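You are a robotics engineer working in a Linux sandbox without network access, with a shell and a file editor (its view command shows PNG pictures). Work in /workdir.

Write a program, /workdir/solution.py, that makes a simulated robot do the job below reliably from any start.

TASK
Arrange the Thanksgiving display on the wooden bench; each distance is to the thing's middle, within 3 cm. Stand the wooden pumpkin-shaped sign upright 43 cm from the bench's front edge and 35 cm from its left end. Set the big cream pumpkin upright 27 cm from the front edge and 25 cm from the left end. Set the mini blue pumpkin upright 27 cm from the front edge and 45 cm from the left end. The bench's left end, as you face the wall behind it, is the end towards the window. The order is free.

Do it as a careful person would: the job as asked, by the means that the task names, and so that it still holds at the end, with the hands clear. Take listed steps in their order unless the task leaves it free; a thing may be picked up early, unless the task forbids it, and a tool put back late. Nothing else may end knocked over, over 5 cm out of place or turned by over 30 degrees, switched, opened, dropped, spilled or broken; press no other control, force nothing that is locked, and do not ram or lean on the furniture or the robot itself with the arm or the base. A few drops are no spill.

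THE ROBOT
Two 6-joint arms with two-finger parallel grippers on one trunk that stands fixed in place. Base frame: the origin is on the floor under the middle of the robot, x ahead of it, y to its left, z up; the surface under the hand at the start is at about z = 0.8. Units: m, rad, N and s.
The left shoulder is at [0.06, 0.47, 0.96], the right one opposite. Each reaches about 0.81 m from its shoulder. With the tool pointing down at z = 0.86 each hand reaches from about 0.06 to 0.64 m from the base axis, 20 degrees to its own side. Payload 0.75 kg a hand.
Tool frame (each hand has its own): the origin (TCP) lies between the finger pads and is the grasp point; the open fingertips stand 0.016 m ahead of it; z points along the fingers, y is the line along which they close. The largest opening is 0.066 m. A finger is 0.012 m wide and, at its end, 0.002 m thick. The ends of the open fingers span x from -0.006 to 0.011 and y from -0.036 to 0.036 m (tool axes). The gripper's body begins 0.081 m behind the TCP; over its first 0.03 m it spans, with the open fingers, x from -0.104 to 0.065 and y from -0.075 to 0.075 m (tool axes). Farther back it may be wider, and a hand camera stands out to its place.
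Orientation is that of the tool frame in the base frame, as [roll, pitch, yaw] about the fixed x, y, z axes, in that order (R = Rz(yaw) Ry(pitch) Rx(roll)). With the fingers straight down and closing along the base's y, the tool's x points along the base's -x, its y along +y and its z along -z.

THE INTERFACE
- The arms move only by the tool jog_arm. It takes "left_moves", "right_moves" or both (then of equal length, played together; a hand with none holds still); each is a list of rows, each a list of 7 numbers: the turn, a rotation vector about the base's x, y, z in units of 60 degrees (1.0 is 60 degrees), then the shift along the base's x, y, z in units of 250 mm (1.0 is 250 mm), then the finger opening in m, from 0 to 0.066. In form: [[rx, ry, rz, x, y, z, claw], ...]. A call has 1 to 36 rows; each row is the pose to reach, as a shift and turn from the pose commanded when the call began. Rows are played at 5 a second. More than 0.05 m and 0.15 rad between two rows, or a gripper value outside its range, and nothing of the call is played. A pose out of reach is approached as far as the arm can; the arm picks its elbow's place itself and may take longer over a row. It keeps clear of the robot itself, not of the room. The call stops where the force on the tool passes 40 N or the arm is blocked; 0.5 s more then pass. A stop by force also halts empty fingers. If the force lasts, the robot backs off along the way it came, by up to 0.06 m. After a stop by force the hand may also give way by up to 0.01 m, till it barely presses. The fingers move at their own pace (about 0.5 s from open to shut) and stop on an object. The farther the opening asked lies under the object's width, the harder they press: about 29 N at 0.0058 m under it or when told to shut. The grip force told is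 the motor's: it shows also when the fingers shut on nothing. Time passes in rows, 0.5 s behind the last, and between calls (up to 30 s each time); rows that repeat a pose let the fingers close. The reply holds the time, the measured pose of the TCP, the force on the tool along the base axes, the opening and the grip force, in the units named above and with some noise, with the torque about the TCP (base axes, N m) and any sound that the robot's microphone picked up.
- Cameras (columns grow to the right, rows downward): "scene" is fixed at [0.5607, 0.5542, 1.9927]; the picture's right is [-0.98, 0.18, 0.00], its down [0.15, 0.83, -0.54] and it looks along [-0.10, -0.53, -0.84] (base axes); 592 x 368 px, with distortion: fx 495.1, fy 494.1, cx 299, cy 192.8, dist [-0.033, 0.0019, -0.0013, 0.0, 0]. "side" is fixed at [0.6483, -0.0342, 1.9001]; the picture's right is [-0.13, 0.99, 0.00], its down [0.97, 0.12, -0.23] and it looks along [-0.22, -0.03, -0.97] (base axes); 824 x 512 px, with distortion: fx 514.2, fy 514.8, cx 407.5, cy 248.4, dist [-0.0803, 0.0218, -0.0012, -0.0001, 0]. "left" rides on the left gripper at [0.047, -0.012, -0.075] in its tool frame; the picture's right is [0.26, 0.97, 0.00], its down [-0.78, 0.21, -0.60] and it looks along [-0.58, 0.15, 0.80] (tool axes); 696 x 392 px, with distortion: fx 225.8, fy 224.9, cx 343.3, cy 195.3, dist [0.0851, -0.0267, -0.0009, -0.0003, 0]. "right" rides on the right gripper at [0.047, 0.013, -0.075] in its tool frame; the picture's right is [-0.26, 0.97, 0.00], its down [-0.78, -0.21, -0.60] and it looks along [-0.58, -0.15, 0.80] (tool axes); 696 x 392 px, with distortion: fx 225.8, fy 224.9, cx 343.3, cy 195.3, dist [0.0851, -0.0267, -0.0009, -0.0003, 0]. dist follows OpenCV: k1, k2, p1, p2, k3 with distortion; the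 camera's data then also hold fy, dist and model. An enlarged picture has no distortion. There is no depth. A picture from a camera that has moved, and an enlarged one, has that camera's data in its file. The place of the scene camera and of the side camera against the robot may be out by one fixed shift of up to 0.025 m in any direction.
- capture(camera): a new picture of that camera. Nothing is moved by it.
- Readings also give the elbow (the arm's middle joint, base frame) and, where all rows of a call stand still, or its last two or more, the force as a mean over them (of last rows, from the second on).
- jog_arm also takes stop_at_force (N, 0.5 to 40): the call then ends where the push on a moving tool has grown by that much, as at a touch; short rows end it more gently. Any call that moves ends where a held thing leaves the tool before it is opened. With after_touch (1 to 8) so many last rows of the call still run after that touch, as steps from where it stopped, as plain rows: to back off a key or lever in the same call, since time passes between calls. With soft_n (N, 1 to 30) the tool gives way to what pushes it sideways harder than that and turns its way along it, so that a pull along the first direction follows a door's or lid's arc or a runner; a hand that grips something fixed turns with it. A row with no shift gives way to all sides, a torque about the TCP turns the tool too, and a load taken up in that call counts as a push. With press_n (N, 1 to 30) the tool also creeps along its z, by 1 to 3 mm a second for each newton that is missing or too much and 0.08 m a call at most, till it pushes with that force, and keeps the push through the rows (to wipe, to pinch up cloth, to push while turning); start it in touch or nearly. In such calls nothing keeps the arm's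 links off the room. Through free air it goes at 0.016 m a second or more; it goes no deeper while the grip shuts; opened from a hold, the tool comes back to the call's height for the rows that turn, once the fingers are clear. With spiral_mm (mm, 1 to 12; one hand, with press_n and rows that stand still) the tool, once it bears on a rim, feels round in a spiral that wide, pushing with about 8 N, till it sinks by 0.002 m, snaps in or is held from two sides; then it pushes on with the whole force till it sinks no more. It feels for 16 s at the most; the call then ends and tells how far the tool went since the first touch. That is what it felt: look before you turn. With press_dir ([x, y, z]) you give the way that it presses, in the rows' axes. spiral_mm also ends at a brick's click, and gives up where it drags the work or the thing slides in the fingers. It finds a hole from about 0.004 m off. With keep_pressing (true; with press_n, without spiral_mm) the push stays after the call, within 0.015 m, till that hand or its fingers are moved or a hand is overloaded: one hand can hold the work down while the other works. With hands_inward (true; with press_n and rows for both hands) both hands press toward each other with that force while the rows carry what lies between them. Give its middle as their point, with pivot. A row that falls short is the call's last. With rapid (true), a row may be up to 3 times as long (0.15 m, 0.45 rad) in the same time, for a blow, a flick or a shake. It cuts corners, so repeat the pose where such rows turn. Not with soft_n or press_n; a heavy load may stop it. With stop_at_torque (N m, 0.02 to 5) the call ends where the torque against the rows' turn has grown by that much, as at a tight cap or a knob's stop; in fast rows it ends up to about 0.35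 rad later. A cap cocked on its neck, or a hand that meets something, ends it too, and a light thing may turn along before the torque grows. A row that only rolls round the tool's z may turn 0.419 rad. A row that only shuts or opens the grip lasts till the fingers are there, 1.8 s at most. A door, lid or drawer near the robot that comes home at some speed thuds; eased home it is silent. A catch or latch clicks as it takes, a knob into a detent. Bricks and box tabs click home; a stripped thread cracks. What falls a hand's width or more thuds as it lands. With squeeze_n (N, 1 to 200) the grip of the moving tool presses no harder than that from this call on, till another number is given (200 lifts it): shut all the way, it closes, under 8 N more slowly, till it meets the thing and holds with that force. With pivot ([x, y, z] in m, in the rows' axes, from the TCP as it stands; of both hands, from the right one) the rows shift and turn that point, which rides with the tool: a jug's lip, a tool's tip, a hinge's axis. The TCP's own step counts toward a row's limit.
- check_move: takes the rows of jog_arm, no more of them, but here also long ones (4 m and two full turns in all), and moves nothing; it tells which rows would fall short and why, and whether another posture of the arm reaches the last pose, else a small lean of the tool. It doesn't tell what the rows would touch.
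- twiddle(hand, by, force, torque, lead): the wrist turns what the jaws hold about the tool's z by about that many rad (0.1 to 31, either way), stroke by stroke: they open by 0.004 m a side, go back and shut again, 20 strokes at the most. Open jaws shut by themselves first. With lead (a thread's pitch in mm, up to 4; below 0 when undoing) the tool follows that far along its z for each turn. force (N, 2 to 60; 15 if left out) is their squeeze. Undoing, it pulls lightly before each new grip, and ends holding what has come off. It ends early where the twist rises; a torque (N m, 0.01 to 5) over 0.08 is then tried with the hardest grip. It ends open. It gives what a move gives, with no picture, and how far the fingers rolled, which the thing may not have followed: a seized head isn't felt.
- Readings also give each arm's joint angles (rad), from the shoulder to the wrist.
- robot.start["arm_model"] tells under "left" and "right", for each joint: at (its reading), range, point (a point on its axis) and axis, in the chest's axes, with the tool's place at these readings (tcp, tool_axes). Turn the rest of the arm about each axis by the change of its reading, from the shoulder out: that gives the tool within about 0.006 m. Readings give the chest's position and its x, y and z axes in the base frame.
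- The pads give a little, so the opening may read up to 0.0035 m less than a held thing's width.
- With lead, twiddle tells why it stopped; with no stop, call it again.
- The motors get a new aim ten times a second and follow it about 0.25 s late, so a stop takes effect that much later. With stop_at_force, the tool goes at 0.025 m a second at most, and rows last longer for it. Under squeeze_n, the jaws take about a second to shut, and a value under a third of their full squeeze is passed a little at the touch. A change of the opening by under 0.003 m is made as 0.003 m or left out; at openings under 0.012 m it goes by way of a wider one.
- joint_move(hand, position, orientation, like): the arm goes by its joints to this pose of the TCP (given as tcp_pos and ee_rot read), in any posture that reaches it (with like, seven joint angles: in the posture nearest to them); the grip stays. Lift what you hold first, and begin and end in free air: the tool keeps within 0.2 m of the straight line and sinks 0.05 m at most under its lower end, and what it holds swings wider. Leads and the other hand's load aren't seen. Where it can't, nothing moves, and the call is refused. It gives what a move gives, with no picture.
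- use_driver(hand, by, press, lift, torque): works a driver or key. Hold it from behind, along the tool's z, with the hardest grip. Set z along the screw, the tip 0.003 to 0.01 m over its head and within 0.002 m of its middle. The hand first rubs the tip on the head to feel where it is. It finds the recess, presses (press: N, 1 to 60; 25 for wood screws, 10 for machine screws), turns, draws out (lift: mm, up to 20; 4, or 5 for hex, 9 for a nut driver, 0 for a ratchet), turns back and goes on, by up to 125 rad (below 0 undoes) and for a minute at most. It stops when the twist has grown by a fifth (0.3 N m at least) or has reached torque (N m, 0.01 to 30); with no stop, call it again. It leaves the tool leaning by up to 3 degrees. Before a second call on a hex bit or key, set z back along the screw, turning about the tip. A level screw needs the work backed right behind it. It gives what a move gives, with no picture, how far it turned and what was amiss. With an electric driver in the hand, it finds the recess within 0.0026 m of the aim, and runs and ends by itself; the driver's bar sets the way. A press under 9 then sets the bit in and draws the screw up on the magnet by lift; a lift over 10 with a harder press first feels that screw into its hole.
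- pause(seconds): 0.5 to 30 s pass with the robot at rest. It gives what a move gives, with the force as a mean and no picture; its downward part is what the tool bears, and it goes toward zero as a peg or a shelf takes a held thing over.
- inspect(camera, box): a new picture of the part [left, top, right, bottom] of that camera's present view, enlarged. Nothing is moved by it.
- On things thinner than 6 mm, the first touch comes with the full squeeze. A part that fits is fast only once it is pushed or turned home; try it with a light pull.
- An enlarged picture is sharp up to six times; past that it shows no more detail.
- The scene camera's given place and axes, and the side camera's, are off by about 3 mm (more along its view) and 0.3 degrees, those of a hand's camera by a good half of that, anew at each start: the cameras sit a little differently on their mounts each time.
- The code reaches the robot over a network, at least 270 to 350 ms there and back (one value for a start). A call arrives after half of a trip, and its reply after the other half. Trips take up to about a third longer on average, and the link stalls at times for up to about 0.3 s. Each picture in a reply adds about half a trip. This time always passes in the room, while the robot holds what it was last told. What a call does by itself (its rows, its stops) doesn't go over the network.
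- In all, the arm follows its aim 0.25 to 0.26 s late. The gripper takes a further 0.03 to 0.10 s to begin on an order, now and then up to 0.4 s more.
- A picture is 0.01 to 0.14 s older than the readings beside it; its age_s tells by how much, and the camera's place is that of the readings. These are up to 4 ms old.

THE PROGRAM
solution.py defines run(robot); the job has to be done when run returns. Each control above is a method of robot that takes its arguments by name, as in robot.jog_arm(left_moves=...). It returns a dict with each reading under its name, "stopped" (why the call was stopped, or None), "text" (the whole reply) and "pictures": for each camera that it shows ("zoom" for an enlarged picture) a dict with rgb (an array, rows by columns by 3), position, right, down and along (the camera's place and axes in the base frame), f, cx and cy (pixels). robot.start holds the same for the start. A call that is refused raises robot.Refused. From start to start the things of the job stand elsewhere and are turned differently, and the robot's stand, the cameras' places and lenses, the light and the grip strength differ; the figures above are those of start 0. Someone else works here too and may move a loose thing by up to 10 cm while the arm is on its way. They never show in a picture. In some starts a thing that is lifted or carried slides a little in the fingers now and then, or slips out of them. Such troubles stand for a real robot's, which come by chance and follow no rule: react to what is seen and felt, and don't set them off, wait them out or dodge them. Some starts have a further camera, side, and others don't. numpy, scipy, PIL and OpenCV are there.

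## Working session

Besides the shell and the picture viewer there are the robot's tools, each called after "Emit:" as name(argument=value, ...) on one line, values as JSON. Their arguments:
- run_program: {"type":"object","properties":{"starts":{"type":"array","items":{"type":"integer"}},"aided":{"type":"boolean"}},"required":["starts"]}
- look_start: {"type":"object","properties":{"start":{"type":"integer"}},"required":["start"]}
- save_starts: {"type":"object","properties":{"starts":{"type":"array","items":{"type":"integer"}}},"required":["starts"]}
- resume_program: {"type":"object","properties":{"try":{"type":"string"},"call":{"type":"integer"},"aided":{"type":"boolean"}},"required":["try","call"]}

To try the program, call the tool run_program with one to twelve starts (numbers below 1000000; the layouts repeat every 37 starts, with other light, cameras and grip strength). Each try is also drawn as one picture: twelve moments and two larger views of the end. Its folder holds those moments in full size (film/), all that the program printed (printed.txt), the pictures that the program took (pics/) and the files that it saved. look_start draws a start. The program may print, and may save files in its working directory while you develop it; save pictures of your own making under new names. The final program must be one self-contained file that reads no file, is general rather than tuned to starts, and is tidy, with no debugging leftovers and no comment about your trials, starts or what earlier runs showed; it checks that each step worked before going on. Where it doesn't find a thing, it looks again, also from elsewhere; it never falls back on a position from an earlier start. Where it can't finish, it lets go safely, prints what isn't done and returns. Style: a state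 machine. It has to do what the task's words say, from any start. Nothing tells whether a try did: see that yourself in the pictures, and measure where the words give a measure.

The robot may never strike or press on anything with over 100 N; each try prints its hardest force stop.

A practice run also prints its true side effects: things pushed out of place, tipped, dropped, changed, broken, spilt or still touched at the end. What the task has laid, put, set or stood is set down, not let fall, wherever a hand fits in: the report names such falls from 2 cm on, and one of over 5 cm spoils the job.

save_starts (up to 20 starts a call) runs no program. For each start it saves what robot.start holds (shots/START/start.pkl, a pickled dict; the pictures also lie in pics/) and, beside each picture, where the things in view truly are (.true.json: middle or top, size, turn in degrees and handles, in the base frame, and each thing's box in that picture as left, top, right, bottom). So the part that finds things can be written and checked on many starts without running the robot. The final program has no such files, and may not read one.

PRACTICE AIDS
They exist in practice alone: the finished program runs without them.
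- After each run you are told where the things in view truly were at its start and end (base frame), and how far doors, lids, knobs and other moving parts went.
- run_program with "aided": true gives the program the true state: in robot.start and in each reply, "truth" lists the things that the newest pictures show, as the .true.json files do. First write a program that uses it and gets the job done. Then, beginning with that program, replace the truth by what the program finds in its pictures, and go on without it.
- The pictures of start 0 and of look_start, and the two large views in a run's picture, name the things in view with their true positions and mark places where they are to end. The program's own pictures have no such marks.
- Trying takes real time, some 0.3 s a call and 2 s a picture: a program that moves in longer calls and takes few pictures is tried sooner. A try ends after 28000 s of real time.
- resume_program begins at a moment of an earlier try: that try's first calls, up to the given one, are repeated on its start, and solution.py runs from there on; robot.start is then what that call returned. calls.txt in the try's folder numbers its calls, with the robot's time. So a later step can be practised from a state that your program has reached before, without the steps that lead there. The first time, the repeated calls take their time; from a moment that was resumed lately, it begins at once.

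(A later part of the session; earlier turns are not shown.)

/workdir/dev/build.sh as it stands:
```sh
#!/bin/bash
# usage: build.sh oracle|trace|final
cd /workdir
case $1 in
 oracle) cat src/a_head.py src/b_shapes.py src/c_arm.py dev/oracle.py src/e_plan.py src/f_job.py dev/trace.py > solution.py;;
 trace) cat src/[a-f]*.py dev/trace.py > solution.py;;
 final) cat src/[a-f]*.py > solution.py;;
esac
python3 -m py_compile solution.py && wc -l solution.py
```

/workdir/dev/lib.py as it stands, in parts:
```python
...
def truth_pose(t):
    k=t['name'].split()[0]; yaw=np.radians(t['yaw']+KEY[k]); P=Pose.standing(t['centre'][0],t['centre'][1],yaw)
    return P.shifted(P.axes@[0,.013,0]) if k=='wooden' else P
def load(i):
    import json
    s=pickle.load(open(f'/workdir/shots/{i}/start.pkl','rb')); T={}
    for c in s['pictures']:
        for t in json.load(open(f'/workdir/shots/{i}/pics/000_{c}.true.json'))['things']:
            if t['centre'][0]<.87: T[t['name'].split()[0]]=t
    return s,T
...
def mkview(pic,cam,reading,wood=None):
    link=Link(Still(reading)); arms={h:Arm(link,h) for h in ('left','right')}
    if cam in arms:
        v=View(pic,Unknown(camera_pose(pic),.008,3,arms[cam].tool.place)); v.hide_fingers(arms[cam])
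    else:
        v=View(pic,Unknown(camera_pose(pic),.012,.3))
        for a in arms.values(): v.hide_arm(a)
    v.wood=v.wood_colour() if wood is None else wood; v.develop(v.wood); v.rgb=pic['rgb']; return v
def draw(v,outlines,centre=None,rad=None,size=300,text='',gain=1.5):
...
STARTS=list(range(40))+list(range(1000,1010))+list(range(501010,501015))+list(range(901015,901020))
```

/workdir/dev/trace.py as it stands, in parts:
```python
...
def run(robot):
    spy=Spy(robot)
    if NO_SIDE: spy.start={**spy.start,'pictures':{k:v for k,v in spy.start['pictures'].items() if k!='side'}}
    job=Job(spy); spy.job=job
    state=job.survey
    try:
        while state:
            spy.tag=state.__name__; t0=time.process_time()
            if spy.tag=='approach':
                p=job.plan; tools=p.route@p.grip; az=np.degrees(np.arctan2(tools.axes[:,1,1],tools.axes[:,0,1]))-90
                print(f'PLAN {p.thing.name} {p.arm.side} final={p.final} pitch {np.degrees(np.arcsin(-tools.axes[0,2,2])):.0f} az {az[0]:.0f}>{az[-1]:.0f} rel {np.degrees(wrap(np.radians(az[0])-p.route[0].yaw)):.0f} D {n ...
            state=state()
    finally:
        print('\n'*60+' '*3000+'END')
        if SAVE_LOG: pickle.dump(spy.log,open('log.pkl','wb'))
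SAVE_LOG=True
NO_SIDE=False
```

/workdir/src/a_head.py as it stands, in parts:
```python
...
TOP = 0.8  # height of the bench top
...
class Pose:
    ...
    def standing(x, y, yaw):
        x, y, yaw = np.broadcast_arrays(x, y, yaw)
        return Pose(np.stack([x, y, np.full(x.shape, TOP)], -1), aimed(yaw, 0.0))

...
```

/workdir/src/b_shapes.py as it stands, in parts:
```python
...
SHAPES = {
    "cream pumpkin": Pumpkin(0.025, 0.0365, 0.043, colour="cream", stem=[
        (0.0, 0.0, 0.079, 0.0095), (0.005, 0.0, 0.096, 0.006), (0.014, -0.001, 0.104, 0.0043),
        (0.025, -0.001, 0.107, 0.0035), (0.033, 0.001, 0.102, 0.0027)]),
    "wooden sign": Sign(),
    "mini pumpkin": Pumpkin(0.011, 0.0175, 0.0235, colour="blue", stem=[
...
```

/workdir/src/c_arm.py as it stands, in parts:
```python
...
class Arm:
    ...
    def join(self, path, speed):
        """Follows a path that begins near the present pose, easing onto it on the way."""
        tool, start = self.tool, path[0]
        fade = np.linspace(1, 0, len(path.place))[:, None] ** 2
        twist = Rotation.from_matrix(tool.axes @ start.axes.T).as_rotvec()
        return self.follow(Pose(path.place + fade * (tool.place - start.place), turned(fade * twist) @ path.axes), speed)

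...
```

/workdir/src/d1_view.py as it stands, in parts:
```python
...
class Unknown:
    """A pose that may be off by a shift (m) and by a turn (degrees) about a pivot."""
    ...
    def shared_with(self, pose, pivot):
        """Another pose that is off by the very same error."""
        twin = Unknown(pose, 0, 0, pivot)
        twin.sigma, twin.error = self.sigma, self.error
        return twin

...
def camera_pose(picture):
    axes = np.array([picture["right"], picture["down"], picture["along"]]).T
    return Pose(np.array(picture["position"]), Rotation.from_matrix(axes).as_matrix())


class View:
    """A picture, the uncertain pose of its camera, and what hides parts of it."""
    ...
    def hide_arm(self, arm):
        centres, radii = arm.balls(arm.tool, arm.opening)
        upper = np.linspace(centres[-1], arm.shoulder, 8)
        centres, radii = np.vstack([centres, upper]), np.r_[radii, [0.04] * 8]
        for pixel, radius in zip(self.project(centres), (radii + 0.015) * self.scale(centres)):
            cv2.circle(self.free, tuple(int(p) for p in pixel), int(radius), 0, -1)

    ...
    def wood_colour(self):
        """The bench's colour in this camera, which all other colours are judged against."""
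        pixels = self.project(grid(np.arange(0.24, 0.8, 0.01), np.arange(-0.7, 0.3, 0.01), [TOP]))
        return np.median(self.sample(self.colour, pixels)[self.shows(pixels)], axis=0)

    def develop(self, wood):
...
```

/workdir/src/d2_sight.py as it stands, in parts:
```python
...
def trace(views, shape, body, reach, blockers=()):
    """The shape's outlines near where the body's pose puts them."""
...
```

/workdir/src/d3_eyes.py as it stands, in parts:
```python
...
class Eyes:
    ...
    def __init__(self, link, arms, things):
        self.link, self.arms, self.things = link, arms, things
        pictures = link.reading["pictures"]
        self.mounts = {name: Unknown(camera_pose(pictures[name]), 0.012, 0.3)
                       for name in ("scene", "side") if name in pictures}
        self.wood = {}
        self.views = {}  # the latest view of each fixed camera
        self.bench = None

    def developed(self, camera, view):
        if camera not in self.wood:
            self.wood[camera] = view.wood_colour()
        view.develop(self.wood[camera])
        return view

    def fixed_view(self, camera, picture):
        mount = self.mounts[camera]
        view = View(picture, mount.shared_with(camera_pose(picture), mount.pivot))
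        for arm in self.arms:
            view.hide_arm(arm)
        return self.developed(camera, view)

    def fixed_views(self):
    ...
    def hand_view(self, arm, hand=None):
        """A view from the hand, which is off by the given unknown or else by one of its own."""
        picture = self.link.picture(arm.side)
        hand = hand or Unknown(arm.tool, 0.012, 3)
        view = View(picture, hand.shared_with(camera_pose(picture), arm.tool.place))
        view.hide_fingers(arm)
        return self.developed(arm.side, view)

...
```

```bash
cd /workdir; cat mont.py; ls runs/010_start1 | head; grep -n 'PLAN' runs/010_start1/printed.txt | cut -c1-150 | tail -12; grep -n -A25 'PLAN mini' runs/010_start1/printed.txt | cut -c1-200 | head -40
cat > dev/t5.py <<'EOF'
from lib import *
L=pickle.load(open(f'/workdir/runs/{sys.argv[1]}/log.pkl','rb'))
ns=[int(a) for a in sys.argv[2:]]
ims=[]
for e in L:
    if e['n'] in ns:
        v=mkview(e['pic'],e['cam'],{**e['last']})
        k=e['thing'].split()[0]; sh=SHAPES[e['thing']]; P=truth_pose(e['truth'][k])
        ol=trace([v],sh,Unknown.standing(P),0.003)
        ims.append(draw(v,ol,size=696,text=f"{e['n']} {e['tag']} {e['cam']}"))
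        ch=v.channels[sh.colour]; ims.append(cv2.resize(np.dstack([ch*255]*3).astype(np.uint8),ims[-1].shape[1::-1]))
        print(v.wood)
cv2.imwrite('/workdir/pics/z.png',np.vstack([np.hstack(ims[i:i+2]) for i in range(0,len(ims),2)]))
EOF
python3 - <<'EOF'
import pickle
L=pickle.load(open('/workdir/runs/010_start1/log.pkl','rb'))
print([(e['n'],e['tag'],e['cam']) for e in L if e['cam'] in('left','right')])
EOF
```

```text
import pickle, numpy as np, cv2, sys
def mont(ims, cols, w=None):
    h0,w0=ims[0].shape[:2]
    w=w or w0; h=int(h0*w/w0)
    ims=[cv2.resize(i,(w,h),interpolation=cv2.INTER_AREA) for i in ims]
    while len(ims)%cols: ims.append(np.zeros_like(ims[0]))
    return np.vstack([np.hstack(ims[i:i+cols]) for i in range(0,len(ims),cols)])
if __name__=='__main__':
  for cam in ['scene','side','left','right']:
    for k,rg in enumerate([range(0,12),range(12,24),range(24,37)]):
        ims=[]
        for i in rg:
            s=pickle.load(open(f'shots/{i}/start.pkl','rb'))
            if cam in s['pictures']:
                im=s['pictures'][cam]['rgb'][...,::-1].copy()
                cv2.putText(im,str(i),(5,25),0,0.9,(0,255,255),2); ims.append(im)
        cv2.imwrite(f'pics/m_{cam}_{k}.png',mont(ims,3,592))
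calls.txt
film
film.png
log.pkl
pics
printed.txt
solution.py
140:PLAN wooden sign right final=False pitch 32 az 20>20 rel 20 D 0.518 to [0.422 0.   ] yaw 0
151:PLAN wooden sign right final=False pitch 32 az 20>20 rel 20 D 0.518 to [0.422 0.   ] yaw 0
162:PLAN mini pumpkin right final=True pitch 54 az 10>40 rel 10 D 0.521 to [0.47  0.017] yaw 30
173:PLAN mini pumpkin right final=True pitch 54 az 10>40 rel 10 D 0.521 to [0.47  0.017] yaw 30
184:PLAN mini pumpkin right final=True pitch 54 az 10>40 rel 10 D 0.521 to [0.47  0.017] yaw 30
195:PLAN mini pumpkin right final=True pitch 54 az 10>40 rel 10 D 0.521 to [0.47  0.017] yaw 30
206:PLAN mini pumpkin right final=True pitch 54 az 10>40 rel 10 D 0.521 to [0.47  0.017] yaw 30
217:PLAN mini pumpkin right final=True pitch 54 az 10>40 rel 10 D 0.521 to [0.47  0.017] yaw 30
228:PLAN mini pumpkin right final=True pitch 54 az 10>40 rel 10 D 0.521 to [0.47  0.017] yaw 30
239:PLAN mini pumpkin right final=True pitch 54 az 10>40 rel 10 D 0.521 to [0.47  0.017] yaw 30
250:PLAN mini pumpkin right final=True pitch 54 az 10>40 rel 10 D 0.521 to [0.47  0.017] yaw 30
261:PLAN mini pumpkin right final=True pitch 54 az 10>40 rel 10 D 0.521 to [0.47  0.017] yaw 30
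162:PLAN mini pumpkin right final=True pitch 54 az 10>40 rel 10 D 0.521 to [0.47  0.017] yaw 30
163-210 430s approach R [ 0.299 -0.558  1.103] w65.6 F6 Fz4   
164-211 436s approach R [ 0.291 -0.188  1.095] w65.6 F5 Fz-5   
165-     look False c  [ 1 -2  0] yaw 1 | w  [3 0 0] yaw 0 | m  [ 2 -1  0] yaw -167
166-214 443s approach R [ 0.287 -0.183  0.904] w65.6 F6 Fz-1   
167-     look False c  [ 2 -1  0] yaw 1 | w  [3 0 0] yaw 0 | m  [ 1 -1  0] yaw -167
168-     ahead False 0.00 E [0 0 0] [0. 0. 0.] est-true [ 1 -1  0] yaw -167 z -0/0 tilt 0/0 off [ 1.2 -1.9 94.3]
169-218 450s rise R [ 0.287 -0.184  1.101] w65.6 F5 Fz3   
170-219 455s park R [ 0.3   -0.557  1.101] w65.6 F5 Fz-3   
171-     look False c  [ 2 -2  0] yaw 1 | w  [3 0 0] yaw 0 | m  [ 1 -1  0] yaw -167
172-     study mini pumpkin 0.77 est-true [ 1 -1  0] yaw -167 z -0/0 tilt 0/0
173:PLAN mini pumpkin right final=True pitch 54 az 10>40 rel 10 D 0.521 to [0.47  0.017] yaw 30
174-222 464s approach R [ 0.3   -0.557  1.101] w65.6 F4 Fz-2   
175-223 469s approach R [ 0.288 -0.186  1.095] w65.6 F5 Fz-5   
176-     look False c  [ 2 -2  0] yaw 1 | w  [3 0 0] yaw 0 | m  [ 2 -1  0] yaw -167
177-226 476s approach R [ 0.29  -0.186  0.901] w65.6 F3 Fz-3   
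178-     look False c  [ 2 -2  0] yaw 1 | w  [3 0 0] yaw 0 | m  [ 1 -1  0] yaw -167
179-     ahead False 0.00 E [0 0 0] [0. 0. 0.] est-true [ 1 -1  0] yaw -167 z -0/0 tilt 0/0 off [ 1.8  2.  90.3]
180-230 483s rise R [ 0.29  -0.186  1.104] w65.6 F4 Fz-2   
181-231 488s park R [ 0.3   -0.556  1.1  ] w65.6 F3 Fz-1   
182-     look False c  [ 2 -1  0] yaw 1 | w  [3 0 0] yaw 0 | m  [ 1 -1  0] yaw -167
183-     study mini pumpkin 0.77 est-true [ 1 -1  0] yaw -167 z -0/0 tilt 0/0
184:PLAN mini pumpkin right final=True pitch 54 az 10>40 rel 10 D 0.521 to [0.47  0.017] yaw 30
185-234 497s approach R [ 0.301 -0.556  1.1  ] w65.6 F4 Fz-2   
186-235 502s approach R [ 0.287 -0.186  1.095] w65.6 F7 Fz-6   
187-     look False c  [ 2 -2  0] yaw 1 | w  [3 0 0] yaw 0 | m  [ 2 -1  0] yaw -167
188-238 509s approach R [ 0.289 -0.189  0.902] w65.6 F8 Fz-4   
189-     look False c  [ 2 -2  0] yaw 1 | w  [3 0 0] yaw 0 | m  [ 1 -1  0] yaw -167
190-     ahead False 0.00 E [0 0 0] [0. 0. 0.] est-true [ 1 -1  0] yaw -167 z -0/0 tilt 0/0 off [ 0.9  4.7 91.8]
191-242 516s rise R [ 0.289 -0.187  1.103] w65.6 F2 Fz-1   
192-243 521s park R [ 0.3   -0.558  1.1  ] w65.6 F3 Fz-0   
193-     look False c  [ 2 -2  0] yaw 1 | w  [ 3 -1  0] yaw 0 | m  [ 1 -1  0] yaw -167
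194-     study mini pumpkin 0.77 est-true [ 1 -1  0] yaw -167 z -0/0 tilt 0/0
195:PLAN mini pumpkin right final=True pitch 54 az 10>40 rel 10 D 0.521 to [0.47  0.017] yaw 30
196-246 530s approach R [ 0.301 -0.558  1.1  ] w65.6 F2 Fz1   
197-247 535s approach R [ 0.289 -0.184  1.096] w65.6 F4 Fz-4   
198-     look False c  [ 1 -2  0] yaw 1 | w  [3 0 0] yaw 0 | m  [ 2 -1  0] yaw -167
199-250 542s approach R [ 0.288 -0.187  0.902] w65.6 F4 Fz-3   
200-     look False c  [ 2 -2  0] yaw 1 | w  [3 0 0] yaw 0 | m  [ 1 -1  0] yaw -167
201-     ahead False 0.00 E [0 0 0] [0. 0. 0.] est-true [ 1 -1  0] yaw -167 z -0/0 tilt 0/0 off [ 0.6  2.3 92.5]
[(4, 'survey', 'left'), (6, 'survey', 'left'), (21, 'align', 'left'), (23, 'align', 'left'), (25, 'align', 'left'), (27, 'take', 'left'), (30, 'lift', 'left'), (34, 'lift', 'left'), (38, 'carry', 'left'), (42, 'carry', 'left'), (46, 'carry', 'left'), (50, 'carry', 'left'), (54, 'carry', 'left'), (60, 'set_down', 'left'), (79, 'align', 'right'), (93, 'align', 'right'), (107, 'align', 'right'), (121, 'align', 'right'), (135, 'align', 'right'), (149, 'align', 'right'), (163, 'align', 'right'), (177, 'align', 'right'), (191, 'align', 'right'), (205, 'align', 'right'), (217, 'align', 'right'), (229, 'align', 'right'), (241, 'align', 'right'), (253, 'align', 'right'), (265, 'align', 'right'), (277, 'align', 'right'), (289, 'align', 'right'), (301, 'align', 'right'), (313, 'align', 'right'), (325, 'align', 'right')]
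```

```bash
cd /workdir; python3 - <<'EOF'
import re
p='src/d3_eyes.py'; s=open(p).read()
s=s.replace('''        self.wood = {}
        self.views = {}  # the latest view of each fixed camera
        self.bench = None

    def developed(self, camera, view):
        if camera not in self.wood:
            self.wood[camera] = view.wood_colour()
        view.develop(self.wood[camera])
        return view

    def fixed_view(self, camera, picture):
        mount = self.mounts[camera]
        view = View(picture, mount.shared_with(camera_pose(picture), mount.pivot))
        for arm in self.arms:
            view.hide_arm(arm)
        return self.developed(camera, view)
''','''        self.wood = {}  # the bench's colour in each camera
        self.views = {}  # the latest view of each fixed camera
        self.bench = None
        for camera in self.mounts:
            self.fixed_view(camera, pictures[camera])
        for arm in arms:
            self.hand_view(arm)

    def developed(self, camera, view):
        if camera not in self.wood:
            self.wood[camera] = view.wood_colour()
        view.develop(self.wood[camera])
        return view

    def fixed_view(self, camera, picture):
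        mount = self.mounts[camera]
        view = View(picture, mount.shared_with(camera_pose(picture), mount.pivot))
        for arm in self.arms:
            view.hide_arm(arm)
        return self.developed(camera, view)
''')
open(p,'w').write(s)
p='src/d1_view.py'; s=open(p).read()
s=s.replace("np.arange(-0.7, 0.3, 0.01), [TOP]","np.arange(-1.0, 0.3, 0.01), [TOP]")
open(p,'w').write(s)
p='dev/trace.py'; s=open(p).read()
s=s.replace('''        print('\\n'*60+' '*3000+'END')
''','''        L=spy.T.get('decorating',{}).get('centre',[0,0])[1]+1.01
        G={'cream':(.47,L-.25),'wooden':(.63,L-.35),'mini':(.47,L-.45)}
        print('.'*1400)
        print('END',' '.join(f"{k} {np.round((np.array(spy.T[k]['centre'][:2])-G[k])*1e3).astype(int)} t{spy.T[k]['tilt']:.0f}" for k in G if k in spy.T),'tries',[t.tries for t in job.things])
''')
s=s.replace("        print('.'*1400)\n","        print('\\n'*60+' '*1400)\n")
open(p,'w').write(s)
EOF
python3 - <<'EOF'
import sys; sys.path.insert(0,'/workdir/dev')
from lib import *
for i in STARTS[::3]:
    s,T=load(i)
    print(i,s['left_tcp_pos'],s['right_tcp_pos'],[np.round(mkview(s['pictures'][c],c,s).wood,2).tolist() for c in ('left','right')])
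EOF
dev/build.sh trace
```

```text
0 [0.2794, 0.0786, 1.0902] [0.2725, -0.7651, 1.0786] [[0.30000001192092896, 0.3100000023841858, 4.440000057220459], [0.3700000047683716, 0.3400000035762787, 4.329999923706055]]
3 [0.29, 0.0224, 1.0822] [0.3813, -0.3315, 1.0762] [[0.38999998569488525, 0.30000001192092896, 4.28000020980835], [0.3700000047683716, 0.28999999165534973, 4.510000228881836]]
6 [0.3347, 0.1153, 1.0278] [0.2986, -0.7433, 1.0163] [[0.3700000047683716, 0.28999999165534973, 4.480000019073486], [0.4000000059604645, 0.3199999928474426, 4.769999980926514]]
9 [0.27, 0.1061, 1.0771] [0.2928, -0.7497, 1.0463] [[0.33000001311302185, 0.30000001192092896, 4.570000171661377], [0.33000001311302185, 0.3100000023841858, 4.420000076293945]]
12 [0.2836, 0.0609, 1.0573] [0.2977, -0.7437, 1.0867] [[0.38999998569488525, 0.38999998569488525, 4.369999885559082], [0.3700000047683716, 0.3700000047683716, 4.329999923706055]]
15 [0.3505, 0.0485, 1.0259] [0.3185, -0.2715, 1.1336] [[0.36000001430511475, 0.33000001311302185, 4.699999809265137], [0.27000001072883606, 0.25, 4.650000095367432]]
18 [0.3263, 0.1379, 1.0277] [0.315, -0.1628, 1.0661] [[0.30000001192092896, 0.25999999046325684, 4.480000019073486], [0.33000001311302185, 0.30000001192092896, 4.519999980926514]]
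21 [0.2813, 0.0729, 1.0662] [0.2735, -0.7627, 1.112] [[0.3700000047683716, 0.3100000023841858, 4.53000020980835], [0.4000000059604645, 0.3100000023841858, 4.519999980926514]]
24 [0.3091, 0.1726, 1.0947] [0.3504, -0.6878, 1.0143] [[0.3100000023841858, 0.28999999165534973, 4.519999980926514], [0.33000001311302185, 0.3199999928474426, 4.599999904632568]]
27 [0.2901, 0.0108, 1.0265] [0.3277, -0.3553, 1.1396] [[0.38999998569488525, 0.38999998569488525, 4.349999904632568], [0.3700000047683716, 0.36000001430511475, 4.409999847412109]]
30 [0.3428, 0.09, 1.0267] [0.3212, -0.1491, 1.0535] [[0.3799999952316284, 0.3100000023841858, 4.5], [0.3400000035762787, 0.33000001311302185, 4.550000190734863]]
33 [0.3385, 0.1028, 1.0269] [0.2983, -0.1909, 1.0965] [[0.3799999952316284, 0.3700000047683716, 4.300000190734863], [0.38999998569488525, 0.3700000047683716, 4.340000152587891]]
36 [0.2652, 0.1174, 1.0804] [0.3161, -0.73, 1.0786] [[0.36000001430511475, 0.36000001430511475, 4.28000020980835], [0.3700000047683716, 0.3499999940395355, 4.46999979019165]]
39 [0.2765, 0.0883, 1.0685] [0.3087, -0.737, 1.0693] [[0.41999998688697815, 0.36000001430511475, 4.460000038146973], [0.4099999964237213, 0.3499999940395355, 4.349999904632568]]
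1002 [0.2863, 0.051, 1.0892] [0.3022, -0.1849, 1.1009] [[0.4000000059604645, 0.3700000047683716, 4.550000190734863], [0.3499999940395355, 0.3499999940395355, 4.570000171661377]]
1005 [0.3277, 0.1344, 1.0283] [0.2991, -0.7436, 1.0386] [[0.38999998569488525, 0.33000001311302185, 4.320000171661377], [0.4300000071525574, 0.36000001430511475, 4.360000133514404]]
1008 [0.2813, 0.0709, 1.071] [0.3065, -0.1779, 1.1046] [[0.33000001311302185, 0.25999999046325684, 4.420000076293945], [0.3199999928474426, 0.28999999165534973, 4.449999809265137]]
501011 [0.3412, 0.0948, 1.0272] [0.2931, -0.199, 1.1069] [[0.3100000023841858, 0.25999999046325684, 4.5], [0.33000001311302185, 0.25999999046325684, 4.489999771118164]]
501014 [0.3507, 0.0501, 1.027] [0.2832, -0.7585, 1.0755] [[0.3400000035762787, 0.3199999928474426, 4.360000133514404], [0.3799999952316284, 0.3499999940395355, 4.389999866485596]]
901017 [0.3374, 0.1082, 1.0276] [0.3067, -0.1776, 1.1124] [[0.4000000059604645, 0.3100000023841858, 4.349999904632568], [0.33000001311302185, 0.25, 4.53000020980835]]
1329 solution.py
```

Emit:
run_program(starts=[1,2,3,4], aided=true)

```text
start 1: the program ran to its end; ended at 834 s after 481 calls; force stops 2, the hardest at 40 N; side effects: none; picture: runs/011_start1/film.png
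truly, at the start (base frame, m): wooden pumpkin sign middle [0.637, -0.164, 0.922], turned 0.0 degrees; decorating bench middle [0.666, -0.54, 0.4], turned 0.0 degrees; cream pumpkin middle [0.321, 0.02, 0.856], turned -36.0 degrees; mini pumpkin middle [0.34, -0.174, 0.83], turned 137.0 degrees; tall foam gourd middle [0.35, -0.9, 0.869], turned 0.0 degrees; tall foam gourd middle [0.35, -1.051, 0.869], turned 0.0 degrees; left bench drawer middle [0.407, 0.073, 0.669], slid to 0.0 (shut 0.0, open 0.36); fabric maple leaf middle [0.515, -0.963, 0.8], its own corners [[0.556, -0.949, 0.8], [0.478, -0.939, 0.8], [0.469, -0.983, 0.8], [0.554, -0.994, 0.8]], 100% lying open
truly, at the end (base frame, m): wooden pumpkin sign middle [0.624, 0.099, 0.922], turned 3.0 degrees; decorating bench middle [0.666, -0.54, 0.4], turned 0.0 degrees; cream pumpkin middle [0.47, 0.219, 0.856], turned -19.0 degrees; mini pumpkin middle [0.471, 0.027, 0.83], turned 107.0 degrees; tall foam gourd middle [0.35, -0.9, 0.869], turned 0.0 degrees
truly, parts that move: left bench drawer slides from 0 (shut) to 360 (open) mm: 0 at the start, 0 to 0 on the way, 0 at the end; lantern door turns from 0 (shut) to 120 (open) degrees: 0 at the start, 0 to 0 on the way, 0 at the end
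r: 2, the hardest at 40 N']  [mini [0.47  0.028 0.83 ] y107 t2]
471 811s set_down R [0.474 0.02  0.823] w54.6 F3 Fz1  ['stops so far: 2, the hardest at 40 N']  [mini [0.472 0.028 0.83 ] y107 t2]
     load 0.61 0.00 E [-7 -2 -8] [-0.8 -4.7 -0. ] est-true [ -2 -10 -15] yaw -168 z -15/0 tilt 0/2 grip [-2 -1 30]
475 814s set_down R [0.474 0.019 0.823] w54.6 F4 Fz-2  ['stops so far: 2, the hardest at 40 N'] 
476 817s release R [0.474 0.019 0.823] w64.6 F4 Fz-1  ['stops so far: 2, the hardest at 40 N']  [mini [0.471 0.027 0.83 ] y107 t0]
477 822s withdraw R [ 0.456 -0.027  0.904] w64.6 F11 Fz-0  ['stops so far: 2, the hardest at 40 N'] 
478 826s rise R [ 0.414 -0.067  1.102] w64.6 F6 Fz3  ['stops so far: 2, the hardest at 40 N'] 
479 833s park R [ 0.299 -0.558  1.104] w64.6 F3 Fz-1  ['stops so far: 2, the hardest at 40 N'] 
     look False c  [ 2 -1  0] yaw -2 | w  [2 1 0] yaw 0 | m  [ 1 -1  0] yaw -167
cream pumpkin 0.001
wooden sign 0.014
mini pumpkin 0.009




























































                                                                                                                                                                                                                                                                                                                                                                                                                                                                                                                                                                                                                                                                                                                                                                                                                                                                                                                                                                                                                                                                                                                                                                                                                                                                                                                                                                                                                            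                            
END cream [ 0 -1] t0 wooden [ -6 -21] t1 mini [1 7] t0 tries [5, 4, 1]

start 2: the program ran to its end; ended at 322 s after 175 calls; force stops 1, the hardest at 40 N; side effects: none; picture: runs/011_start2/film.png
truly, at the start (base frame, m): wooden pumpkin sign middle [0.647, -0.174, 0.922], turned 0.0 degrees; decorating bench middle [0.666, -0.64, 0.4], turned 0.0 degrees; cream pumpkin middle [0.392, 0.014, 0.856], turned -117.0 degrees; mini pumpkin middle [0.412, -0.137, 0.83], turned -171.0 degrees
truly, at the end (base frame, m): wooden pumpkin sign middle [0.635, 0.015, 0.922], turned 34.0 degrees; decorating bench middle [0.666, -0.64, 0.4], turned 0.0 degrees; cream pumpkin middle [0.464, 0.123, 0.856], turned -120.0 degrees; mini pumpkin middle [0.469, -0.08, 0.83], turned -177.0 degrees
n R [ 0.476 -0.086  0.833] w56.7 F5 Fz0  ['stops so far: 1, the hardest at 40 N']  [mini [ 0.469 -0.079  0.83 ] y-176 t1]
165 295s set_down R [ 0.477 -0.087  0.833] w56.7 F7 Fz2  ['stops so far: 1, the hardest at 40 N'] 
     load 0.60 0.31 E [-16   6  -5] [-3.7 -0.4 -1. ] est-true [-9 -1 -1] yaw 142 z -1/0 tilt 0/0 grip [-1 -1 29]
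169 298s set_down R [ 0.477 -0.088  0.833] w56.7 F2 Fz-1  ['stops so far: 1, the hardest at 40 N'] 
170 306s release R [ 0.476 -0.088  0.833] w65.1 F2 Fz-0  ['stops so far: 1, the hardest at 40 N'] 
171 310s withdraw R [ 0.463 -0.146  0.909] w65.1 F5 Fz-2  ['stops so far: 1, the hardest at 40 N'] 
172 314s rise R [ 0.466 -0.145  1.098] w65.1 F9 Fz3  ['stops so far: 1, the hardest at 40 N'] 
173 320s park R [ 0.296 -0.557  1.105] w65.1 F2 Fz0  ['stops so far: 1, the hardest at 40 N'] 
     look False c  [-9 -3  0] yaw 1 | w  [-13  -2   0] yaw 1 | m  [-10  -3   0] yaw 142
cream pumpkin 0.004
wooden sign 0.002
mini pumpkin 0.001




























































                                                                                                                                                                                                                                                                                                                                                                                                                                                                                                                                                                                                                                                                                                                                                                                                                                                                                                                                                                                                                                                                                                                                                                                                                                                                                                                                                                                                                                                        
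END cream [-6  3] t0 wooden [ 5 -5] t1 mini [-1  0] t0 tries [2, 1, 1]

start 3: the program ran to its end; ended at 666 s after 351 calls; force stops 1, the hardest at 40 N; side effects: none; picture: runs/011_start3/film.png
truly, at the start (base frame, m): wooden pumpkin sign middle [0.434, -0.265, 0.922], turned 0.0 degrees; decorating bench middle [0.666, -0.69, 0.4], turned 0.0 degrees; cream pumpkin middle [0.262, -0.059, 0.856], turned -131.0 degrees; mini pumpkin middle [0.24, -0.221, 0.83], turned -11.0 degrees
truly, at the end (base frame, m): wooden pumpkin sign middle [0.633, -0.033, 0.922], turned 64.0 degrees; decorating bench middle [0.666, -0.69, 0.4], turned 0.0 degrees; cream pumpkin middle [0.469, 0.072, 0.856], turned -140.0 degrees; mini pumpkin middle [0.469, -0.128, 0.83], turned -46.0 degrees
truly, parts that move: left bench drawer slides from 0 (shut) to 360 (open) mm: 0 at the start, 0 to 0 on the way, 0 at the end
own R [ 0.472 -0.134  0.832] w57.0 F4 Fz-2  ['stops so far: 1, the hardest at 40 N'] 
341 644s set_down R [ 0.473 -0.134  0.832] w57.0 F9 Fz0  ['stops so far: 1, the hardest at 40 N'] 
     load 0.65 0.58 E [ 6  4 -6] [-2.3 -3.7 -0.2] est-true [-343 -101   -4] yaw 137 z -4/0 tilt 1/0 grip [-1  1 30]
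345 646s set_down R [ 0.471 -0.135  0.832] w57.0 F10 Fz-2  ['stops so far: 1, the hardest at 40 N'] 
346 650s release R [ 0.471 -0.135  0.833] w65.1 F4 Fz-1  ['stops so far: 1, the hardest at 40 N'] 
347 654s withdraw R [ 0.46  -0.161  0.926] w65.1 F10 Fz2  ['stops so far: 1, the hardest at 40 N'] 
348 658s rise R [ 0.43  -0.183  1.102] w65.1 F6 Fz2  ['stops so far: 1, the hardest at 40 N']  [mini [ 0.469 -0.128  0.83 ] y-46 t0]
349 664s park R [ 0.3   -0.558  1.102] w65.1 F5 Fz4  ['stops so far: 1, the hardest at 40 N'] 
     look False c  [ 8 -4  0] yaw 2 | w  [ 7 -2  0] yaw 1 | m  [ 8 -4  0] yaw -19
cream pumpkin 0.002
wooden sign 0.002
mini pumpkin 0.002




























































                                                                                                                                                                                                                                                                                                                                                                                                                                                                                                                                                                                                                                                                                                                                                                                                                                                                                                                                                                                                                                                                                                                                                                                                                                                                                                                                                                                                                                                        
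END cream [-1  2] t0 wooden [ 3 -3] t1 mini [-1  2] t0 tries [7, 1, 1]

start 4: the program ran to its end; ended at 638 s after 328 calls; force stops 0; side effects: none; picture: runs/011_start4/film.png
truly, at the start (base frame, m): wooden pumpkin sign middle [0.645, -0.406, 0.922], turned 0.0 degrees; decorating bench middle [0.666, -0.69, 0.4], turned 0.0 degrees; cream pumpkin middle [0.306, -0.209, 0.856], turned -110.0 degrees; mini pumpkin middle [0.325, -0.414, 0.83], turned 42.0 degrees; left bench drawer middle [0.407, -0.077, 0.669], slid to 0.0 (shut 0.0, open 0.36)
truly, at the end (base frame, m): wooden pumpkin sign middle [0.632, -0.029, 0.922], turned 60.0 degrees; decorating bench middle [0.666, -0.69, 0.4], turned 0.0 degrees; cream pumpkin middle [0.341, -0.076, 0.856], turned -136.0 degrees; mini pumpkin middle [0.468, -0.125, 0.83], turned 36.0 degrees
truly, parts that move: left bench drawer slides from 0 (shut) to 360 (open) mm: 0 at the start, 0 to 0 on the way, 0 at the end; lantern door turns from 0 (shut) to 120 (open) degrees: 0 at the start, 0 to 0 on the way, 0 at the end; middle bench drawer slides from 0 (shut) to 360 (open) mm: 0 at the start, 0 to 0 on the way, 0 at the end
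-6  -1] [-1.5 -1.6  2.5] est-true [-11  -6  -3] yaw -71 z 6/9 tilt 0/1 grip [ 1 -3 28]
316 612s set_down R [ 0.469 -0.128  0.83 ] w54.3 F5 Fz-1    [mini [ 0.468 -0.125  0.834] y36 t1]
317 614s set_down R [ 0.471 -0.128  0.827] w54.1 F3 Fz1    [mini [ 0.47  -0.126  0.83 ] y36 t2]
318 616s set_down R [ 0.47  -0.127  0.826] w54.1 F7 Fz2    [mini [ 0.47  -0.124  0.83 ] y36 t1]
     load 0.62 0.45 E [-9 -7 -1] [-1.5 -1.6  2.6] est-true [-10  -6  -3] yaw -71 z -3/0 tilt 1/1 grip [ 1 -3 28]
322 619s set_down R [ 0.468 -0.127  0.826] w54.1 F4 Fz-3    [mini [ 0.468 -0.125  0.83 ] y36 t0]
323 623s release R [ 0.468 -0.129  0.825] w66.0 F7 Fz-4   
324 627s withdraw R [ 0.458 -0.168  0.915] w66.0 F10 Fz1   
325 631s rise R [ 0.454 -0.171  1.101] w66.0 F11 Fz6   
326 637s park R [ 0.299 -0.558  1.102] w66.0 F7 Fz-5   
     look False c  [-10  -6   0] yaw -162 | w  [-10  -5   0] yaw 1 | m  [-9 -7  0] yaw -71
cream pumpkin 0.196
wooden sign 0.002
mini pumpkin 0.001




























































                                                                                                                                                                                                                                                                                                                                                                                                                                                                                                                                                                                                                                                                                                                                                                                                                                                                                                                                                                                                                                                                                                                                                                                                                                                                                                                                                                                                                               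                         
END cream [-129 -146] t0 wooden [2 1] t1 mini [-2  5] t0 tries [10, 1, 1]
```

```bash
cd /workdir; cat > dev/v.sh <<'EOF'
#!/bin/bash
# compact view of a run's log: v.sh RUN [from] [to]
grep -v '^ *$' /workdir/runs/$1/printed.txt | sed -e "s/\['stops so far[^]]*\]//" -e 's/est-true //' -e 's/  */ /g' -e 's/\[ /[/g' -e 's/ \]/]/g' -e 's/0\.\([0-9][0-9][0-9]\)/.\1/g' | grep -v -e ' park ' -e ' rise ' -e '^ look False' | sed -n "${2:-1},${3:-400}p" | cut -c1-170
EOF
chmod +x dev/v.sh; dev/v.sh 011_start4 1 70
```

```text
1 pic left [cream [.306 -.209 .856] y-110 t0] [mini [.325 -.414 0.83] y42 t0] [wooden [.645 -.406 .922] y0 t1]
3 5s survey R [0.3 -.559 1.1] w66.0 F4 Fz-3 
4 6s survey L [0.29 -.007 1.023] w66.0 F11 Fz3 
5 10s survey L [0.24 .201 1.122] w66.0 F6 Fz-6 
7 14s survey L [0.36 .149 1.12] w66.0 F14 Fz7 
9 20s survey L [.297 .559 1.103] w66.0 F2 Fz0 
 survey True (array([0.19 , .319]), np.float64(-0.3)) .32000000000000006
 look True c [-10 -6 0] yaw 20 | w [-7 -8 0] yaw -0 | m [-9 -9 0] yaw -72
 study cream pumpkin 0.56 [-10 -6 0] yaw -1 z -0/0 tilt 0/0
PLAN cream pumpkin right final=False pitch 72 az -201>-226 rel 180 D .484 to [0.33 -0.08] yaw -46
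16 29s approach R [0.3 -.559 1.1] w43.9 F2 Fz-1 
17 34s approach R [.362 -.394 1.103] w43.9 F15 Fz-9 
18 40s approach R [.327 -.228 1.096] w43.9 F8 Fz3 
21 45s approach R [.327 -.228 .988] w43.9 F7 Fz2 
 ahead True 0.63 E [-16 -3 -4] [-0.4 -3.1 0.2] [-9 -5 0] yaw -2 z 0/0 tilt 0/0 off [11.8 -10.3 83.2]
25 50s align R [.334 -0.22 .953] w43.9 F8 Fz2 
 ahead True 0.62 E [-15 -2 -3] [-0.5 -3.2 1.1] [-9 -5 0] yaw 0 z 0/0 tilt 0/0 off [0.2 -0.4 51.7]
27 53s align R [.324 -.217 .926] w43.9 F7 Fz-5 
 ahead True 0.64 E [-14 -2 -3] [-0.5 -2.8 1.7] [-10 -5 0] yaw 1 z 0/0 tilt 0/0 off [-0.6 -0.9 24.2]
29 56s align R [.316 -.212 .904] w43.9 F4 Fz-2 
 ahead True 0.61 E [-12 -3 -2] [-0.4 -2.2 2.] [-10 -5 0] yaw 0 z 0/0 tilt 0/0 off [-1.7 1.3 1.]
31 60s take R [.317 -.213 .906] w12.0 F1 Fz-0 
32 62s lift R [.317 -.213 .913] w12.0 F11 Fz-2 [cream [.306 -0.21 .863] y-110 t0]
 load 0.52 0.52 E [-14 -5 -6] [-0.4 -2.1 2.] [-12 -7 -4] yaw 0 z 3/7 tilt 0/0 grip [10 1 103]
36 66s lift R [.319 -0.21 .924] w12.0 F8 Fz-3 [cream [.308 -.206 .874] y-110 t0]
 load 0.53 0.50 E [-13 -4 -5] [-0.5 -2.1 1.9] [-12 -6 -2] yaw 0 z 16/18 tilt 0/0 grip [9 1 104]
40 70s carry R [0.33 -.165 .922] w12.0 F9 Fz-1 [cream [0.32 -0.16 .872] y-117 t1]
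 load 0.52 0.58 E [-12 -4 -6] [-0.5 -2. 1.9] [-11 -6 -3] yaw 0 z 13/16 tilt 0/1 grip [10 1 103]
44 74s carry R [0.34 -.119 .923] w12.0 F9 Fz-1 [cream [0.33 -.112 .873] y-124 t0]
 load 0.52 0.58 E [-12 -3 -4] [-0.5 -2. 1.9] [-12 -5 -2] yaw 0 z 15/17 tilt 0/0 grip [9 1 104]
48 78s carry R [.349 -.086 .921] w12.0 F7 Fz-6 [cream [.341 -.077 .871] y-137 t1]
 load 0.52 0.55 E [-12 -3 -4] [-0.5 -1.9 1.9] [-11 -5 -2] yaw 0 z 13/15 tilt 0/1 grip [10 1 103]
52 82s carry R [.349 -.084 .916] w12.0 F14 Fz-8 [cream [.341 -.075 .866] y-136 t1]
 load 0.52 0.58 E [-12 -3 -5] [-0.5 -1.9 2.] [-11 -6 -3] yaw -0 z 7/10 tilt 0/1 grip [9 1 104]
56 85s set_down R [0.35 -.083 .911] w12.0 F3 Fz-3 [cream [.342 -.074 .861] y-136 t0]
57 88s set_down R [.349 -.083 .906] w12.0 F14 Fz2 [cream [.341 -.074 .856] y-136 t0]
58 90s set_down R [.349 -.084 .906] w12.0 F17 Fz9 
59 92s set_down R [0.35 -.083 .906] w12.0 F12 Fz12 
 load 0.55 0.58 E [-12 -3 -5] [-0.5 -1.8 2.] [-11 -5 -3] yaw 0 z -3/0 tilt 0/0 grip [10 1 104]
63 95s set_down R [.349 -.085 .906] w12.0 F13 Fz-6 
64 98s release R [.349 -.085 .906] w43.9 F3 Fz2 [cream [.341 -.076 .856] y-136 t0]
65 102s withdraw R [.372 -.104 .998] w43.9 F7 Fz-5 
 study cream pumpkin 0.56 [-10 -6 0] yaw 1 z -0/0 tilt 0/0
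PLAN cream pumpkin left final=True pitch 54 az -45>-55 rel 0 D .513 to [.459 .068] yaw -55
73 122s approach L [.297 .559 1.103] w43.9 F2 Fz1 
74 130s approach L [.288 -.025 1.099] w43.9 F14 Fz-8 
77 136s approach L [.291 -.043 .972] w43.9 F11 Fz1 
 ahead True 0.57 E [-7 -22 -4] [1.1 -3.3 -2.] [-9 -5 0] yaw -160 z 0/0 tilt 0/0 off [1.7 22.6 82.9]
 study cream pumpkin 0.56 [-10 -6 0] yaw 1 z -0/0 tilt 0/0
PLAN cream pumpkin left final=True pitch 54 az -45>-35 rel 0 D .514 to [.459 .068] yaw -35
87 157s approach L [.299 .559 1.106] w43.9 F2 Fz-2 
88 165s approach L [.287 -.025 1.098] w43.9 F8 Fz4 
91 171s approach L [.291 -.042 .973] w43.9 F2 Fz-1 
 ahead True 0.53 E [-4 -22 -3] [1. -2.1 -1.2] [-9 -5 0] yaw -165 z 0/0 tilt 0/0 off [4.4 20.1 83.3]
 study cream pumpkin 0.57 [-10 -6 0] yaw 1 z -0/0 tilt 0/0
PLAN cream pumpkin left final=True pitch 54 az -45>-55 rel 0 D .513 to [.459 .068] yaw -55
101 192s approach L [.299 .559 1.105] w43.9 F1 Fz1 
102 200s approach L [.288 -.025 1.098] w43.9 F4 Fz1 
105 206s approach L [0.29 -.043 .973] w43.9 F6 Fz2 
 ahead True 0.52 E [-2 -22 -2] [1.4 -1.4 -2.2] [-9 -5 0] yaw -164 z 0/0 tilt 0/0 off [6.1 21.2 82.9]
 study cream pumpkin 0.56 [-10 -6 0] yaw 1 z -0/0 tilt 0/0
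PLAN cream pumpkin left final=True pitch 54 az -45>-55 rel 0 D .513 to [.459 .068] yaw -55
115 227s approach L [.299 .558 1.104] w43.9 F2 Fz2 
116 235s approach L [.288 -.024 1.097] w43.9 F3 Fz0 
119 241s approach L [0.29 -.042 .974] w43.9 F2 Fz-1 
 ahead True 0.52 E [-5 -22 -3] [1.2 -2.5 -1.7] [-9 -5 0] yaw -161 z 0/0 tilt 0/0 off [2.9 22.7 84.]
 study cream pumpkin 0.56 [-10 -6 0] yaw 1 z -0/0 tilt 0/0
PLAN cream pumpkin left final=True pitch 54 az -45>-55 rel 0 D .513 to [.459 .068] yaw -55
129 262s approach L [.299 .559 1.104] w43.9 F1 Fz-1 
130 270s approach L [.286 -.023 1.098] w43.9 F12 Fz-8 
```

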